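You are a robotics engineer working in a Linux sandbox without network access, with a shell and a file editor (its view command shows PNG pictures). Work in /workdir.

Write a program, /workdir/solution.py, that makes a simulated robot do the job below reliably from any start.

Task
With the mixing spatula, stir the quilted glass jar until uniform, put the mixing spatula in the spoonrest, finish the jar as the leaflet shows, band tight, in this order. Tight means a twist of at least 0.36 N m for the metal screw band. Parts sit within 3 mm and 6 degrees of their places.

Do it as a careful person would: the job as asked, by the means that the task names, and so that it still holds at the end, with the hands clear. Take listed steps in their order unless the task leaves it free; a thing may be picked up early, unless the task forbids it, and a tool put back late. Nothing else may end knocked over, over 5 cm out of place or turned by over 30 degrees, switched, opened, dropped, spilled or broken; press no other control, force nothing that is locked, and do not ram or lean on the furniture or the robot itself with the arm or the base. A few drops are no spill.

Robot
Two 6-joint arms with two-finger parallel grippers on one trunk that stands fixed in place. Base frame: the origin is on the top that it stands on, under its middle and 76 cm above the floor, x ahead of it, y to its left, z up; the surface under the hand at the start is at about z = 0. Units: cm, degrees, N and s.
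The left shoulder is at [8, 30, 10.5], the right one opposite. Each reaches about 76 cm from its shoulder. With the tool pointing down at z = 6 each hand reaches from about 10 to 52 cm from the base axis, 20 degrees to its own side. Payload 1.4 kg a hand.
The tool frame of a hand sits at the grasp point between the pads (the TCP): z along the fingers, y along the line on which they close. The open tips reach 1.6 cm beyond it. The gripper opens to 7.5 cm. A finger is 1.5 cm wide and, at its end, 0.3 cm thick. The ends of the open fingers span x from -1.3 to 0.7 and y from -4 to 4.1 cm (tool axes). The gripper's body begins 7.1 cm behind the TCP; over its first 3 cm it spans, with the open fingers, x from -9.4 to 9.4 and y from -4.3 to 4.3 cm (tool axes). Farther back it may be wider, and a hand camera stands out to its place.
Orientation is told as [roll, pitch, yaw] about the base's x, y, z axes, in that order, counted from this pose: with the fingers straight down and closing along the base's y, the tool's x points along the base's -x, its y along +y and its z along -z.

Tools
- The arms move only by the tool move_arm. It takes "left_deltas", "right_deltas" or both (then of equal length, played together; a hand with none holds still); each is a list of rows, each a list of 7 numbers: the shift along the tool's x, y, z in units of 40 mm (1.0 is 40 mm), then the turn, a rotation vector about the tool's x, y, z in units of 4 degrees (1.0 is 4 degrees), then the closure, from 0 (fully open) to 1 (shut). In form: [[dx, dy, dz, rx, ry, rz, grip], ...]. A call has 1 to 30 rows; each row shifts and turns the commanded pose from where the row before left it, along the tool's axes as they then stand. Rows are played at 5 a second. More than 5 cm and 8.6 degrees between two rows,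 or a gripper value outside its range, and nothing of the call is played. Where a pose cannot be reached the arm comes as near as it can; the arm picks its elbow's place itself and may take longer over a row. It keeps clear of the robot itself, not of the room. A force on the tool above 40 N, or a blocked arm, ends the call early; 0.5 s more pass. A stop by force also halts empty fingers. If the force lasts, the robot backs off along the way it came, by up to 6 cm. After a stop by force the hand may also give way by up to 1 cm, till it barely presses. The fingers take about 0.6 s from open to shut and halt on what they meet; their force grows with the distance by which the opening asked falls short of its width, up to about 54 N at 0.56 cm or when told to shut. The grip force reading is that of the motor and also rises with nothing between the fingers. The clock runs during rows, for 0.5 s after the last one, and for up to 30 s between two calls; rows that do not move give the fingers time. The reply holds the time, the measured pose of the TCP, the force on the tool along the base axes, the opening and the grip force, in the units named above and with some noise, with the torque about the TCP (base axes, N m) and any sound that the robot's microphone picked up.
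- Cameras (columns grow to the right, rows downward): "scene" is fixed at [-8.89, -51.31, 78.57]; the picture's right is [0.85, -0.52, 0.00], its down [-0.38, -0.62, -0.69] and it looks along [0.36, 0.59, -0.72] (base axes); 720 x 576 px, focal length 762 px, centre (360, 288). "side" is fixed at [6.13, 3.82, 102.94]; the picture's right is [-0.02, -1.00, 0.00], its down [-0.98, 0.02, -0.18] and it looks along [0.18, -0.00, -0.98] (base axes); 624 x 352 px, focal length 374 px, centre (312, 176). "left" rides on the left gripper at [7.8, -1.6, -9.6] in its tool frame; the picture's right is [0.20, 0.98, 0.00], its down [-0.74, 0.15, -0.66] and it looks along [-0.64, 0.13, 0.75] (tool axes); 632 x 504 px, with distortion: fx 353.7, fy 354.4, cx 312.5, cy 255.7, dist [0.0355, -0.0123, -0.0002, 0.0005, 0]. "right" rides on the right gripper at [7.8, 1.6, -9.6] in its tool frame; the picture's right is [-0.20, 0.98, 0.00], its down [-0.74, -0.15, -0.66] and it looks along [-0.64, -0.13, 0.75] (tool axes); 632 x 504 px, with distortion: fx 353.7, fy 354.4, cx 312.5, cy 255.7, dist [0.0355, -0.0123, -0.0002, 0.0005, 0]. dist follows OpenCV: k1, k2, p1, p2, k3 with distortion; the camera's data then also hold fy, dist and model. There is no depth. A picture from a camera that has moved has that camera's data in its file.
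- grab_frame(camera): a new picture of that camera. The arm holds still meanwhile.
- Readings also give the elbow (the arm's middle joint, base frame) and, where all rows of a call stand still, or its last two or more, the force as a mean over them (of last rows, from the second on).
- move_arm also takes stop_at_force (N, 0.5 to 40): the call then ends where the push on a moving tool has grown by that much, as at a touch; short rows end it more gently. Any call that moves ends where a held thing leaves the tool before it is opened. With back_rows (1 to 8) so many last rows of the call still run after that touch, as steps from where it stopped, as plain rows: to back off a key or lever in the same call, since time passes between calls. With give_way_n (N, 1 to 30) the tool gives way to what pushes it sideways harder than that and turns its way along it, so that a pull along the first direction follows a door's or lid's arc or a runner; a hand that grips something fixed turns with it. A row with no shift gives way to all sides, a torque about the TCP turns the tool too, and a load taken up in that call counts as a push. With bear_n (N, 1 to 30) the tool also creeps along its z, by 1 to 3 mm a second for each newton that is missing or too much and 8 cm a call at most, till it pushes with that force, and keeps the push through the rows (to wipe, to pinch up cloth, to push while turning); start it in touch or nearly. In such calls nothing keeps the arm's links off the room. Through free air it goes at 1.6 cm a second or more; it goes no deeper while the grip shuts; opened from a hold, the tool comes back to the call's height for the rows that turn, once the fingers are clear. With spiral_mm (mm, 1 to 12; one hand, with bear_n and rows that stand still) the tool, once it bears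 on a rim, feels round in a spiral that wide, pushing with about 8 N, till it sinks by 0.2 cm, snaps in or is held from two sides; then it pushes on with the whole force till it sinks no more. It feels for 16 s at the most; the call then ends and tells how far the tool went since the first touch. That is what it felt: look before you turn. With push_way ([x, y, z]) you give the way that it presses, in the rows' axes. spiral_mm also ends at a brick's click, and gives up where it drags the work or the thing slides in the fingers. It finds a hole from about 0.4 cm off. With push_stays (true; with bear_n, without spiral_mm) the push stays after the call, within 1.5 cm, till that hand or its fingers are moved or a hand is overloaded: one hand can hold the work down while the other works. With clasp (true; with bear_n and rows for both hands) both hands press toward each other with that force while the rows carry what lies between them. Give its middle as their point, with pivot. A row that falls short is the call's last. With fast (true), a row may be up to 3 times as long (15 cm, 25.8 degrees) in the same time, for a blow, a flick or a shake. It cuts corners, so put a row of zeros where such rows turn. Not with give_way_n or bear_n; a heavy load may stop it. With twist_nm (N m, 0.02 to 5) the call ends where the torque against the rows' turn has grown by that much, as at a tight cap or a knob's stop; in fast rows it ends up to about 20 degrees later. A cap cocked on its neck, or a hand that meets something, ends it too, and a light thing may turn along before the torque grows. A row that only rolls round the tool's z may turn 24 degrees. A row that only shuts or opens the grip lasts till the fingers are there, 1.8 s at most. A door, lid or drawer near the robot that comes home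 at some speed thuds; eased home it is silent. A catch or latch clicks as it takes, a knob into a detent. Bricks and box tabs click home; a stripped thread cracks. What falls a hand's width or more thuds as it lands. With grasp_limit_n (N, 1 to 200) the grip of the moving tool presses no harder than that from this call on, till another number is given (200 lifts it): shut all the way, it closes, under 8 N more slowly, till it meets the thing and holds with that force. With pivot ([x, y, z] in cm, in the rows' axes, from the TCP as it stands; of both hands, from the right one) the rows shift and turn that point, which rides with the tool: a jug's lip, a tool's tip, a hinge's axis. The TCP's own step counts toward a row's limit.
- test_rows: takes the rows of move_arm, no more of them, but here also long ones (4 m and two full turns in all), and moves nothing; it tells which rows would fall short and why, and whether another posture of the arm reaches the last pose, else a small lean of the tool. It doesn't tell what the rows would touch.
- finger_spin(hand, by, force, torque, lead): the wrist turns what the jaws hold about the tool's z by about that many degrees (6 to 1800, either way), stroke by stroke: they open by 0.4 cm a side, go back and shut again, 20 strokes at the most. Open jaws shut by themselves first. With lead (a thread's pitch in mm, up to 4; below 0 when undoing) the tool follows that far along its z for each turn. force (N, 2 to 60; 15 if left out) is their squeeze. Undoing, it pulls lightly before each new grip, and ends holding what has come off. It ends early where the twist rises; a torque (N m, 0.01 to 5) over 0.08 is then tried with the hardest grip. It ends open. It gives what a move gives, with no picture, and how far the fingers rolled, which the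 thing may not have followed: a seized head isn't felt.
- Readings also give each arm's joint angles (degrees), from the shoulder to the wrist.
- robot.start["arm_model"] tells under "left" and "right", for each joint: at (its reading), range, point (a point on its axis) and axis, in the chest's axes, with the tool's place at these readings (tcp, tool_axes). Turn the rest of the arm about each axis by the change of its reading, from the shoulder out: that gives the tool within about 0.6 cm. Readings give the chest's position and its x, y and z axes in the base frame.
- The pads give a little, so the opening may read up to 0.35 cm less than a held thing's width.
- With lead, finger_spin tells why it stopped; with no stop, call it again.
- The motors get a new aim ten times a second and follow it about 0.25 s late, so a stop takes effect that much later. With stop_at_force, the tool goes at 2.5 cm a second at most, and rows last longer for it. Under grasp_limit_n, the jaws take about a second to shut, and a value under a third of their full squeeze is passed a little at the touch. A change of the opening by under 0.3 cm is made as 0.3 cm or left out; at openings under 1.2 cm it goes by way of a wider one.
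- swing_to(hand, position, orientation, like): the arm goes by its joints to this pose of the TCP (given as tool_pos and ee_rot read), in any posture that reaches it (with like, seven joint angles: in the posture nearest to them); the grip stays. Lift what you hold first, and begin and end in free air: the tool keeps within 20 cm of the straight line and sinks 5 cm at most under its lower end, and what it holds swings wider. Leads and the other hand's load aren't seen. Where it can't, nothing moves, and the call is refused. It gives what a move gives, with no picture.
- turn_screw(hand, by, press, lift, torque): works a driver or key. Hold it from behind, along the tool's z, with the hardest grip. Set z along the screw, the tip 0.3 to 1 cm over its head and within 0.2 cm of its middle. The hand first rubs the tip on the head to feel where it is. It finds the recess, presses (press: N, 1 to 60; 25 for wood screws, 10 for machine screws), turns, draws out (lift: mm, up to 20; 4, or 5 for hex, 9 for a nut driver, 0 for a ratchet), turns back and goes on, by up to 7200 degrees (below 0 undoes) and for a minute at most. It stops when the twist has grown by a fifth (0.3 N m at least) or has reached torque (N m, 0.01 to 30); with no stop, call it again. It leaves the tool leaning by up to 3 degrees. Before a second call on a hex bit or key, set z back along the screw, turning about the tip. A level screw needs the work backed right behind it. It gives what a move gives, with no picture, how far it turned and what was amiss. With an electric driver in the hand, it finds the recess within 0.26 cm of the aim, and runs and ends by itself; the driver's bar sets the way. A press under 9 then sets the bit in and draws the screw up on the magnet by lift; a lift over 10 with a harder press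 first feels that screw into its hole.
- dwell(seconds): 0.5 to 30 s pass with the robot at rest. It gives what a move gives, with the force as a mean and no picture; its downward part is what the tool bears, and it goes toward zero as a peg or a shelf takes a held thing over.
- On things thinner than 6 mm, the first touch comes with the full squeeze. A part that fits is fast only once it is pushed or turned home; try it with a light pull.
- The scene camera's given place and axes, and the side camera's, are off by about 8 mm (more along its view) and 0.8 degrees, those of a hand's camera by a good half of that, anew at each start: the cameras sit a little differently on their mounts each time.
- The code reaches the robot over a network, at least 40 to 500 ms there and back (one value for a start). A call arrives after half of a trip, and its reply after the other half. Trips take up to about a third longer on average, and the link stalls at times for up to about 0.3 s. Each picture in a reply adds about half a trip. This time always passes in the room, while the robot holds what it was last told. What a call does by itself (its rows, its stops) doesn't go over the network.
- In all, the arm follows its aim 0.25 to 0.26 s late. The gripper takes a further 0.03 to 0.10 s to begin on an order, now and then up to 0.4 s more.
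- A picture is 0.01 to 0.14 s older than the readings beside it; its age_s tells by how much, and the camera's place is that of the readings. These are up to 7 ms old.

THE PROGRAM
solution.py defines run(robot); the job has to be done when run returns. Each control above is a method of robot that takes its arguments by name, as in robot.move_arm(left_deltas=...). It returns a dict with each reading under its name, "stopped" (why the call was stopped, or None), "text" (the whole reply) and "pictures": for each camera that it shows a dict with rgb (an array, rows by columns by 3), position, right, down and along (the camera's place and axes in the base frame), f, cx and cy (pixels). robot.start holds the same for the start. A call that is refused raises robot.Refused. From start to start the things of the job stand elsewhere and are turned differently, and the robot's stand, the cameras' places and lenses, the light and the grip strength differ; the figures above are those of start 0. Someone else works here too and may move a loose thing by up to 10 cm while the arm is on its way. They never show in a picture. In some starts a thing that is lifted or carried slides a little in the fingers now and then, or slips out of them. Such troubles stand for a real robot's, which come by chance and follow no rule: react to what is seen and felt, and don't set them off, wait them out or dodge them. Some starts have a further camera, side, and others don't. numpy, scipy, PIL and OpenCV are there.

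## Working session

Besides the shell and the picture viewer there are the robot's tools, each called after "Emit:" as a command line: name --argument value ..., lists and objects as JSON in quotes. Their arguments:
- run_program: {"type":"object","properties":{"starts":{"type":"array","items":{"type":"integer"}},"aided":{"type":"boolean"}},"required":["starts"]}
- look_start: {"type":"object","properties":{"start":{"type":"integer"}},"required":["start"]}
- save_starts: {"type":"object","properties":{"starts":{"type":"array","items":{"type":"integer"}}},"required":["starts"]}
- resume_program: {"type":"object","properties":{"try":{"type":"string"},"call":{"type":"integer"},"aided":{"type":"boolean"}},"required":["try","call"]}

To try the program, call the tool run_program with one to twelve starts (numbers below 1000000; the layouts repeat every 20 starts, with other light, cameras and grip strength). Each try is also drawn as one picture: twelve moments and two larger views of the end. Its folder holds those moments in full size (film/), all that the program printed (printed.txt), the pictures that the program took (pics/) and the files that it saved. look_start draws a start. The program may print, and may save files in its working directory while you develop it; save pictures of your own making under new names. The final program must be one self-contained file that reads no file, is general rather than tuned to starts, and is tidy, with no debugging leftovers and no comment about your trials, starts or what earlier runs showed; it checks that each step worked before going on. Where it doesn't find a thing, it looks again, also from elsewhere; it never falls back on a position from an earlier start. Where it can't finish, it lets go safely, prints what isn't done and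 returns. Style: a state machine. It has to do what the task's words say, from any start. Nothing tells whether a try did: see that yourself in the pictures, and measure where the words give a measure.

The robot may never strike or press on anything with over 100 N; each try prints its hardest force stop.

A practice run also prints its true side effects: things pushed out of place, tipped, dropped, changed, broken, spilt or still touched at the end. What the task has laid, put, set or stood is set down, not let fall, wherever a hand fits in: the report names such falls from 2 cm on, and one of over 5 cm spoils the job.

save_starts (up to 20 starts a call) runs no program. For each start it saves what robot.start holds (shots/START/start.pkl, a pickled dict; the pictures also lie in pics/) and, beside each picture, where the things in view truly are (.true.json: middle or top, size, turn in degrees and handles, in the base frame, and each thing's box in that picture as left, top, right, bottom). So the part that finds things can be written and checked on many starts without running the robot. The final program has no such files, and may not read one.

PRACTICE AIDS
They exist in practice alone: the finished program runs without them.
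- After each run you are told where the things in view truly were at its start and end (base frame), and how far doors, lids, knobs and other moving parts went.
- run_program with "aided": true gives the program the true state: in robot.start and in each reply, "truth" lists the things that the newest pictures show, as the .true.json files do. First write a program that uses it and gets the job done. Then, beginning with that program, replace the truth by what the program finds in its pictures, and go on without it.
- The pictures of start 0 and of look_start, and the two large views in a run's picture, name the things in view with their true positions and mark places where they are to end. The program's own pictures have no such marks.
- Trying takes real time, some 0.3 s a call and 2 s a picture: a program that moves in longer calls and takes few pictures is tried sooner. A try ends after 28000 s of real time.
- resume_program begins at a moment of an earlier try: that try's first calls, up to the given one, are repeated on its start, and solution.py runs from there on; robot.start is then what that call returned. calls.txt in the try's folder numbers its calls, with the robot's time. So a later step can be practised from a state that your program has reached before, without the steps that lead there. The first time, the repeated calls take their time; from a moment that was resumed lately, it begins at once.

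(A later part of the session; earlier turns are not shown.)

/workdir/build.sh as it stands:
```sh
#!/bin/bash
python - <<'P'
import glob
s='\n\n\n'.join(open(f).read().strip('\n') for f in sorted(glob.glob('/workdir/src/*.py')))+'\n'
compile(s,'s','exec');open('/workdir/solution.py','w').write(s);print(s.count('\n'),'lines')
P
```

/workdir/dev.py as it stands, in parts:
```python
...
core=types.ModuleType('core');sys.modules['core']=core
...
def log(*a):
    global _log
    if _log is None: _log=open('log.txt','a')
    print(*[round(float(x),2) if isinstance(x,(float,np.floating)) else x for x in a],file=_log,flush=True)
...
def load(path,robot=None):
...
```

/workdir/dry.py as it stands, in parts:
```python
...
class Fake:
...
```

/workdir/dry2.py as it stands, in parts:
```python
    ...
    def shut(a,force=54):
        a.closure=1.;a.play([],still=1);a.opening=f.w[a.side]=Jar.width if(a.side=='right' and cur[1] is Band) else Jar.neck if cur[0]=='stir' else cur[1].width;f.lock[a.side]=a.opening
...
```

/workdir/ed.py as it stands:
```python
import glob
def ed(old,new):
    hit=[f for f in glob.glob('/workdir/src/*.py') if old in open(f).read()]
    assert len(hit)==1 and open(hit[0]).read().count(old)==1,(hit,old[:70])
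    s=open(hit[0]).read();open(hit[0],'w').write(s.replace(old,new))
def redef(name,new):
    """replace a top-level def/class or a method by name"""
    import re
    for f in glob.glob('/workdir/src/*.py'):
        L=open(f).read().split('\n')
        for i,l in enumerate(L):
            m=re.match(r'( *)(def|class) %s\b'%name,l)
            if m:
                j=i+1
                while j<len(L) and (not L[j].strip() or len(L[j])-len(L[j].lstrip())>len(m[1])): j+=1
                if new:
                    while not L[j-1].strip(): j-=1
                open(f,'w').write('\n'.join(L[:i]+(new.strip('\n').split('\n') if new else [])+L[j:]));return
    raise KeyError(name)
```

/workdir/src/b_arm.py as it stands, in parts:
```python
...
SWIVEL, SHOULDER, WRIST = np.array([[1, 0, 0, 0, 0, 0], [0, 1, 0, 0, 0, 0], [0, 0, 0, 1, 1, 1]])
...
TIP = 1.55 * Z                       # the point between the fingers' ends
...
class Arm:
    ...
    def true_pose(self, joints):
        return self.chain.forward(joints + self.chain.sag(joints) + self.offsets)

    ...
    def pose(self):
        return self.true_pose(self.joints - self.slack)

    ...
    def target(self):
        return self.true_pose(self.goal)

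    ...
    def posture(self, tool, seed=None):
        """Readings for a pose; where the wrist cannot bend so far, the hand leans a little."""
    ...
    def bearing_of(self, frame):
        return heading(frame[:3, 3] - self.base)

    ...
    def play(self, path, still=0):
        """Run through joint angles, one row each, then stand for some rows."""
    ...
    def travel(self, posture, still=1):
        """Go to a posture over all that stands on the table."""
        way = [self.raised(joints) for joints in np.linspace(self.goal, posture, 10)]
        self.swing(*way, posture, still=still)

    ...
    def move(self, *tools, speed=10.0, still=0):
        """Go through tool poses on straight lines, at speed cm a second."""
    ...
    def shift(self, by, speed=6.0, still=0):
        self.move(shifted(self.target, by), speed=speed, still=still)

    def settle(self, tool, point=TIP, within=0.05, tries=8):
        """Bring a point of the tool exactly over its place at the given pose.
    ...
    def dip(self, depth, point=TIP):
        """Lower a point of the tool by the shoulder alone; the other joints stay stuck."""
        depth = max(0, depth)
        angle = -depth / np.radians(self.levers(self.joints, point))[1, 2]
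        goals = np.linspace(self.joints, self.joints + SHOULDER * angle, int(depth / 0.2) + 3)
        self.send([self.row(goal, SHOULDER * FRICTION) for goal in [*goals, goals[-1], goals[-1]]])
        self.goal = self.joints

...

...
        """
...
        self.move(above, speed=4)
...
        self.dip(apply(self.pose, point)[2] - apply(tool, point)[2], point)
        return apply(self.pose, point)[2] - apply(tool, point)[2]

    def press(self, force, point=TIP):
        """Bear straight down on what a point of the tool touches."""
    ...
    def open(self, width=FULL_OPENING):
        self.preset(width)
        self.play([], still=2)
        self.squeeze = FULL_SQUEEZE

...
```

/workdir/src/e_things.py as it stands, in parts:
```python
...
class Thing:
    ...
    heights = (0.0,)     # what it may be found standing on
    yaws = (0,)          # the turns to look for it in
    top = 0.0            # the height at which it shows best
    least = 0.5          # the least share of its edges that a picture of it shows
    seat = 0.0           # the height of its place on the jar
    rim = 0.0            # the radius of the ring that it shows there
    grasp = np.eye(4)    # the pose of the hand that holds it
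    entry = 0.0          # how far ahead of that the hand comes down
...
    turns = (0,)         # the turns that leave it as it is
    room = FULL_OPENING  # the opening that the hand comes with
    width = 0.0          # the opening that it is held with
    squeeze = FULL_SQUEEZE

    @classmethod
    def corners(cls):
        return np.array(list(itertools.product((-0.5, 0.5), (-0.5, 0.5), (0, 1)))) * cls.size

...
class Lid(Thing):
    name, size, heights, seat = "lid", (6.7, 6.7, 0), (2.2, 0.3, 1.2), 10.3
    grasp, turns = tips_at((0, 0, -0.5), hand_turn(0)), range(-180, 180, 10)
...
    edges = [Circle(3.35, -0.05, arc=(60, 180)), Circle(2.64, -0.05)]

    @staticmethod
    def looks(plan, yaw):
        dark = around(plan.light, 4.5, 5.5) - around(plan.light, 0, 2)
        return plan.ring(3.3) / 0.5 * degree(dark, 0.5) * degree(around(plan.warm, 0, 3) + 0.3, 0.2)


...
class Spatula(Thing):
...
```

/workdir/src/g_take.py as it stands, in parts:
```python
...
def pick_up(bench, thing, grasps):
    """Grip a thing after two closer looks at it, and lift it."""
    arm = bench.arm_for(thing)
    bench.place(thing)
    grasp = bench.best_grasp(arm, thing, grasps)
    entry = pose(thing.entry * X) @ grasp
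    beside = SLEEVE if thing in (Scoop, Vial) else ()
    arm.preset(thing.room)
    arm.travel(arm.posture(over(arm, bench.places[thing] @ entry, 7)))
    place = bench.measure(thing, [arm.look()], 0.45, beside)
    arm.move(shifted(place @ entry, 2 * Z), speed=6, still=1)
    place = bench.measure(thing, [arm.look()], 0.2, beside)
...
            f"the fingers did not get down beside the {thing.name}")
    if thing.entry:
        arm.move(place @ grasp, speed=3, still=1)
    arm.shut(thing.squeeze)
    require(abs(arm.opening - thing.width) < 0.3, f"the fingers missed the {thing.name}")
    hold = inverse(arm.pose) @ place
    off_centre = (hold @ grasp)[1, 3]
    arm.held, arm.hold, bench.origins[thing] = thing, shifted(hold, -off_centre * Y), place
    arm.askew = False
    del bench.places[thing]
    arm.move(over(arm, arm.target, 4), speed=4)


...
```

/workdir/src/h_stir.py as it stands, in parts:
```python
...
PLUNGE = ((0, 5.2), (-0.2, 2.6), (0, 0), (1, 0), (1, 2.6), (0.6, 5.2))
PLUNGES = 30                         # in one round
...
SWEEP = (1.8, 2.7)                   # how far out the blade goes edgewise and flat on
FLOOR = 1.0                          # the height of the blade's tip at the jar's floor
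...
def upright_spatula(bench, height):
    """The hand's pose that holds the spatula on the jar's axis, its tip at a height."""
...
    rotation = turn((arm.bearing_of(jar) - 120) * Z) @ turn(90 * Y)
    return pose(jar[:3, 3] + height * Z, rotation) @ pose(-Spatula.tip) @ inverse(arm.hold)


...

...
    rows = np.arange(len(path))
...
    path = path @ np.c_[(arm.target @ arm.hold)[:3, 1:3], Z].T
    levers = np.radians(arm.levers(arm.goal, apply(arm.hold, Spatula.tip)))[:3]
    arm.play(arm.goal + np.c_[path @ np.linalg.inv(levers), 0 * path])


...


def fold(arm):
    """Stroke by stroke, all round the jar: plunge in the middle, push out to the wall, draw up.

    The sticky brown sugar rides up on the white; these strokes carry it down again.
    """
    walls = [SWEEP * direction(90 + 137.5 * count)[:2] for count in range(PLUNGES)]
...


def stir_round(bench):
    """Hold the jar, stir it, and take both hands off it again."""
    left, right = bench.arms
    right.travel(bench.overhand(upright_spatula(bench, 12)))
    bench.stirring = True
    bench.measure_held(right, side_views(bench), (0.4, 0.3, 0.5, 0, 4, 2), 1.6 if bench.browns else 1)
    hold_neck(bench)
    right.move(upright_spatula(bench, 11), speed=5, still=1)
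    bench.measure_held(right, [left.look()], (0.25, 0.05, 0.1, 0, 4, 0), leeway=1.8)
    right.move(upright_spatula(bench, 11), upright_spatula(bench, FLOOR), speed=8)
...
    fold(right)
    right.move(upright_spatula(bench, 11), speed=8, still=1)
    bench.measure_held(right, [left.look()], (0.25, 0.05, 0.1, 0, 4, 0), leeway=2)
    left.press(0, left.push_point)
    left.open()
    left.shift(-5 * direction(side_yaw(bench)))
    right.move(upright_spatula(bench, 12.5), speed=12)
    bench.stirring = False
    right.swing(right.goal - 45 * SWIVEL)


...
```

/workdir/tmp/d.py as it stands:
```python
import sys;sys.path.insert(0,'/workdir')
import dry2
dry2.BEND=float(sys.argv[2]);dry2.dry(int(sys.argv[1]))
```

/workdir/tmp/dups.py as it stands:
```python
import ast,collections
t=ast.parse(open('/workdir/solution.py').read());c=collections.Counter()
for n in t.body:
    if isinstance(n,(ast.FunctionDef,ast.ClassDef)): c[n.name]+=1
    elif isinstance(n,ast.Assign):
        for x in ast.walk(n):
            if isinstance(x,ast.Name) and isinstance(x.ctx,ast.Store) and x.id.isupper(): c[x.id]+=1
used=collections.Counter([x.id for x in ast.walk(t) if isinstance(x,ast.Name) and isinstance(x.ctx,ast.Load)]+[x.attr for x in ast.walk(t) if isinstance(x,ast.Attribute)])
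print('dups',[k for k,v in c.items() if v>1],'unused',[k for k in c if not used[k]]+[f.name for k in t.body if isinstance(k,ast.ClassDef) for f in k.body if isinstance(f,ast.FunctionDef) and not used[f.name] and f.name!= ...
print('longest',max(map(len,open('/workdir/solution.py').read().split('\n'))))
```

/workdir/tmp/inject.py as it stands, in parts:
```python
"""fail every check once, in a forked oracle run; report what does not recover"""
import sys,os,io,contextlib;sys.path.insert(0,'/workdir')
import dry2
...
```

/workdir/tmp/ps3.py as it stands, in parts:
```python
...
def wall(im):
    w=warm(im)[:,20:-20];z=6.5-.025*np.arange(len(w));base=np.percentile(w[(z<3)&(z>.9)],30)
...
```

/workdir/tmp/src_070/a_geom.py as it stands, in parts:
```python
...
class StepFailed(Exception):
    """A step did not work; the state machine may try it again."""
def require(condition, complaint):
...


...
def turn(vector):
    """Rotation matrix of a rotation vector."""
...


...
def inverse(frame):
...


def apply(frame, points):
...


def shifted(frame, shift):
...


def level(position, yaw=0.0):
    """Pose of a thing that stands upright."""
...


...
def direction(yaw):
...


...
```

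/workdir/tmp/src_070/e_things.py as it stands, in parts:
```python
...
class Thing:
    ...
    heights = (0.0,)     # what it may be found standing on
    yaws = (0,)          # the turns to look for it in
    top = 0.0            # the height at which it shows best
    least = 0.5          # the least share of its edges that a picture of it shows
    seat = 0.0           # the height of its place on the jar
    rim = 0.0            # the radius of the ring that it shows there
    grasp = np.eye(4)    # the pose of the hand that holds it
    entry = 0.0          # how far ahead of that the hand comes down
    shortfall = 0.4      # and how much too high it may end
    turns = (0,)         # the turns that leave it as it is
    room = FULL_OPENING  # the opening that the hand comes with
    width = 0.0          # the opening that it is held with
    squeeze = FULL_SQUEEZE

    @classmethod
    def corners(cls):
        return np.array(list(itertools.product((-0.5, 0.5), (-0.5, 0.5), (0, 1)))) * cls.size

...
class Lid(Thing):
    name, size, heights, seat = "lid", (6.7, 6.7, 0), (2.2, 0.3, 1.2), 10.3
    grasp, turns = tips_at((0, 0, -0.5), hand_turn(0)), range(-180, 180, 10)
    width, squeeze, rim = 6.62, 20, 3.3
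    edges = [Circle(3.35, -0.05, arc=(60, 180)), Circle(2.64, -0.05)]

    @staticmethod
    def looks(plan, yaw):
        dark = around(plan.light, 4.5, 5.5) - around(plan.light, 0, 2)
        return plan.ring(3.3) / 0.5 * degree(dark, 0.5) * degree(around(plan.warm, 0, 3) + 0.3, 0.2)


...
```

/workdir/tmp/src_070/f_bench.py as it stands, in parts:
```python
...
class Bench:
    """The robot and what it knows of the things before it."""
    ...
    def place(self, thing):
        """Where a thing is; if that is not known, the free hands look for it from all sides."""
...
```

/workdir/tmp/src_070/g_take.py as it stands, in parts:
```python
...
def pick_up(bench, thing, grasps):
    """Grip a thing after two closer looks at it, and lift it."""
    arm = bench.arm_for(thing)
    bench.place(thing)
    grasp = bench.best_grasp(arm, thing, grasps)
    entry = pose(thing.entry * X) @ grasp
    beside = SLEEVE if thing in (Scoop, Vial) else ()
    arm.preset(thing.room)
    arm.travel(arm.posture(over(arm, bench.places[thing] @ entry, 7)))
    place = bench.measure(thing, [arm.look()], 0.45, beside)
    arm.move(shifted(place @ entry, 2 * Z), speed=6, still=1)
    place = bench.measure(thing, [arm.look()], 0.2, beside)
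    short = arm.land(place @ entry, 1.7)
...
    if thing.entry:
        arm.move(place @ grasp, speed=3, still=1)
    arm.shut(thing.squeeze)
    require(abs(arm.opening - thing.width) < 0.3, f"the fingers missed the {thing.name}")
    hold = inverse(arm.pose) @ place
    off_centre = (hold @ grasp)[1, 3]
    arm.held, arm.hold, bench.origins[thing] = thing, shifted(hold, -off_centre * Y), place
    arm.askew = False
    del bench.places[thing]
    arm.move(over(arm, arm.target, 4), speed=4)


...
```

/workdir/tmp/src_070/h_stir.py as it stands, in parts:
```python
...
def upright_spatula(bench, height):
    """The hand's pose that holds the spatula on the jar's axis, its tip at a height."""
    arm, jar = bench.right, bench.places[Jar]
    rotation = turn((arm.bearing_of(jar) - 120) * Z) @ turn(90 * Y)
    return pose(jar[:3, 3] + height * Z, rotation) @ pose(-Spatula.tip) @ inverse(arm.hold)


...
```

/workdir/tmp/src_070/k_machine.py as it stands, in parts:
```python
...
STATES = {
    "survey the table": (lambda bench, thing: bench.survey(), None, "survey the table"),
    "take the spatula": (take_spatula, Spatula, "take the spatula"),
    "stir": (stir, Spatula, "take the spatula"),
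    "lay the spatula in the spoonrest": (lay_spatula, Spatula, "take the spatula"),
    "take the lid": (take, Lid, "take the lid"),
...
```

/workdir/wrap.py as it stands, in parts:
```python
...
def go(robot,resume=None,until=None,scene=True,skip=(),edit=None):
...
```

```bash
cd /workdir && cat > tmp/e71.py <<'E'
import sys;sys.path.insert(0,'/workdir')
from ed import *
ed('    arm, jar = bench.right, bench.places[Jar]\n    rotation = turn((arm','    arm, jar = bench.right, bench.place(Jar)\n    rotation = turn((arm')
redef('land','''
    def land(self, tool, height, point=TIP, gate=0.0):
        """Come down on a pose from a height over it; tells how much too high it ends.

        The way is an arc about the shoulder. It is exactly in line at the height gate.
        """
        joints = self.posture(shifted(tool, gate * Z), self.goal)
        rise = np.radians(self.levers(joints, point))[1, 2]
        above = self.true_pose(joints + SHOULDER * (height - gate) / rise)
        self.move(above, speed=4)
        self.settle(above, point, 0.07)
        self.dip(apply(self.pose, point)[2] - apply(tool, point)[2], point)
        return apply(self.pose, point)[2] - apply(tool, point)[2]
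''')
ed('''    short = arm.land(place @ entry, 1.7)
    require(short < thing.shortfall, f"the fingers did not get down beside the {thing.name}")
''','''    short = arm.land(place @ entry, 1.7, gate=thing.gate)
    require(short < thing.shortfall + 0.1 * bench.tries,
            f"the fingers did not get down beside the {thing.name}")
''')
ed('''    shortfall = 0.4      # and how much too high it may end
''','''    gate = 0.0           # how high over that the fingers have least room
    shortfall = 0.4      # and how much too high they may end
''')
ed('    width, squeeze, rim = 6.62, 20, 3.3','    width, squeeze, rim, gate = 6.62, 20, 3.3, 0.45')
ed('''PLUNGES = 30                         # in one round
''','''PLUNGES = 30                         # in one round
SWIRLS = 16                          # the turns round the jar that come before them all
''')
redef('fold','''
def sweep(arm, path):
    """Run the blade along a path about where it stands, easing in and out; the wrist stays still."""
    rows = np.arange(len(path))
    path = np.array(path) * np.minimum(1, np.minimum(rows / 3, rows[::-1] / 6))[:, None]
    path = path @ np.c_[(arm.target @ arm.hold)[:3, 1:3], Z].T
    levers = np.radians(arm.levers(arm.goal, apply(arm.hold, Spatula.tip)))[:3]
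    arm.play(arm.goal + np.c_[path @ np.linalg.inv(levers), 0 * path])


def swirl(arm):
    """Stir round and round along the wall."""
    yaws = np.linspace(0, 360 * SWIRLS, 7 * SWIRLS + 1)
    sweep(arm, [(*(SWEEP * direction(yaw)[:2]), 0.3) for yaw in yaws])


def fold(arm):
    """Stroke by stroke, all round the jar: plunge in the middle, push out to the wall, draw up.

    The sticky brown sugar rides up on the white; these strokes carry it down again.
    """
    walls = [SWEEP * direction(90 + 137.5 * count)[:2] for count in range(PLUNGES)]
    sweep(arm, [(*(share * wall), height) for wall in walls for share, height in PLUNGE])
''')
ed('''    fold(right)
''','''    if not bench.browns:
        swirl(right)
    fold(right)
''')
E
python tmp/e71.py && ./build.sh && python tmp/dups.py; grep -n "\.land(" src/*.py | cut -c1-150
cat > tmp/trouble.py <<'E'
import sys; sys.path.insert(0,'/workdir')
from wrap import *
DROPS={1:[(0,0,6,0),(0,2.2,0,0)],2:[(0,-2.2,5,0),(1.5,0,4,0)],3:[(-1.4,1,5,0),(0,0,0,1)]}
# false beliefs: state -> (thing, dx, dy)
LIES={4:{'stir':(Jar,-4,-5),'lay the spatula in the spoonrest':(Spoonrest,-6,-5),'take the lid':(Lid,-3,6),'take the band':(Band,-6,-2)},
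      6:{'lay the lid on':(Jar,-5,-4),'centre the lid':(Jar,-3,5),'start the band':(Jar,-5,-4),'take the label':(Label,-5,-3)},
      7:{'tighten the band':(Jar,-5,-4),'stick the label on':(Jar,-5,-3),'fit the collar':(Jar,-5,-3),'stand the scoop in its ear':(Jar,-4,-3)}}
# let go at a height after the lift, at a place
FALLS={10:{'lay the lid on':(22,2,9)},11:{'start the band':(22,3,10)},13:{'fit the collar':(22,4,10)},15:{'start the band':(36,24,10),'lay the lid on':(19,22,5)}}
def dropper(todo):
    fold=core.fold
    def f(arm):
        fold(arm)
        if not todo: return
        a,b,h,nudge=todo.pop(0);F=arm.target@arm.hold
        arm.shift(h*Z,speed=10);arm.shift(a*F[:3,1]+b*F[:3,2],speed=10);arm.open(3)
        arm.move(arm.target@pose((0,4.0*nudge,-1*abs(nudge))),arm.target@pose((0,4.0*nudge,-4)));arm.shut()
        raise StepFailed('dropped on purpose')
    core.fold=f
def once(state,action):
    step,*rest=STATES[state];done=[]
    def g(b,th):
        if not done: done.append(1);action(b)
        return step(b,th)
    STATES[state]=(g,*rest)
def lie(th,dx,dy):
    def f(b): b.places[th]=shifted(b.places[th],(dx,dy,0));log('   LIE',th.name)
    return f
def fall(x,y,z):
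    def f(b):
        a=b.left;th=a.held;a.travel(a.posture(level((x,y,z),a.bearing_of(pose((x,y,0)))+(90 if th is Collar else 0))@inverse(a.hold)))
        a.open(th.room);a.shift(3*Z);a.shut();raise StepFailed('dropped on purpose')
    return f
def setup(s):
    if s in DROPS or s in LIES or s in FALLS: core.PLUNGES=2;core.SWIRLS=2;core.EVEN=(2,)
    if s in DROPS: dropper(list(DROPS[s]))
    for st,x in LIES.get(s,{}).items(): once(st,lie(*x))
    for st,x in FALLS.get(s,{}).items(): once(st,fall(*x))
    return {1:'take the lid',2:'take the lid',3:'take the lid',4:'start the band',6:'stick the label on',10:'take the band',11:'take the label',15:'take the label',13:'take the scoop',7:'take the vial'}.get(s,'centre the lid')
def run(robot):
    P=np.array(robot.start['pictures']['scene']['position'])
    s=next((s for s in range(20) if np.abs(np.array(pickle.load(open(f'/workdir/shots/{s}/start.pkl','rb'))['pictures']['scene']['position'])-P).max()<.02),None)
    go(robot,until=setup(s))
E
cat > tmp/drytr.py <<'E'
import sys;sys.path.insert(0,'/workdir');sys.path.insert(0,'/workdir/tmp')
import dry2
from dry2 import *
import trouble
s=int(sys.argv[1]);dry2.BEND=20
for st,x in trouble.FALLS.get(s,{}).items():
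    th={'lay':Lid,'sta':Band,'fit':Collar}[st[:3]];a=Bench(Fake()).left
    print(s,st,a.posture(level(x,a.bearing_of(pose(x))+(90 if th is Collar else 0))@th.grasp).round())
E
for s in 10 11 13 15; do python tmp/drytr.py $s; done; ls shots | sort -n | tr '\n' ' '; python tmp/d.py 9 20 | cut -c1-400
```

```text
2000 lines
dups [] unused ['run']
longest 108
src/g_take.py:22:    short = arm.land(place @ entry, 1.7, gate=thing.gate)
src/g_take.py:58:    arm.land(shifted(tool, -0.3 * Z), 2)
src/i_close.py:24:    arm.land(shifted(place, 0.5 * Z) @ inverse(arm.hold), 1.2, arm.hold[:3, 3])
src/i_close.py:68:        short = arm.land(tips_at(bench.axis + offset / 2 + (Lid.seat - 1.15) * Z, rotation), 1.9)
10 lay the lid on [60. 21. 85. 74. 90. -0.]
11 start the band [59. 19. 83. 78. 90. -0.]
13 fit the collar [ 58. -16. 119.  54.  90.  -0.]
15 start the band [11. 17. 86. 77. 90. -0.]
15 lay the lid on [ 32. -15. 132.  63.  90.  -0.]
0 1 2 3 4 5 6 7 8 9 10 11 12 13 14 15 16 17 18 19 9 {} t 729 calls 268 stir/hands -0.4@sweep:142; tighten band/joint 0.8@tighten_band:136; tighten band/spatula 0.6@hold_jar:98; tighten band/hands -0.0@twist_band:112; take label/collar 0.0@hold_board:32; stick label on/joint 0.5@stick_label:110; take collar/vial 0.6@pick_up:22
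```

```bash
cd /workdir && cp tmp/trouble.py solution.py
```

```text
(no output)
```

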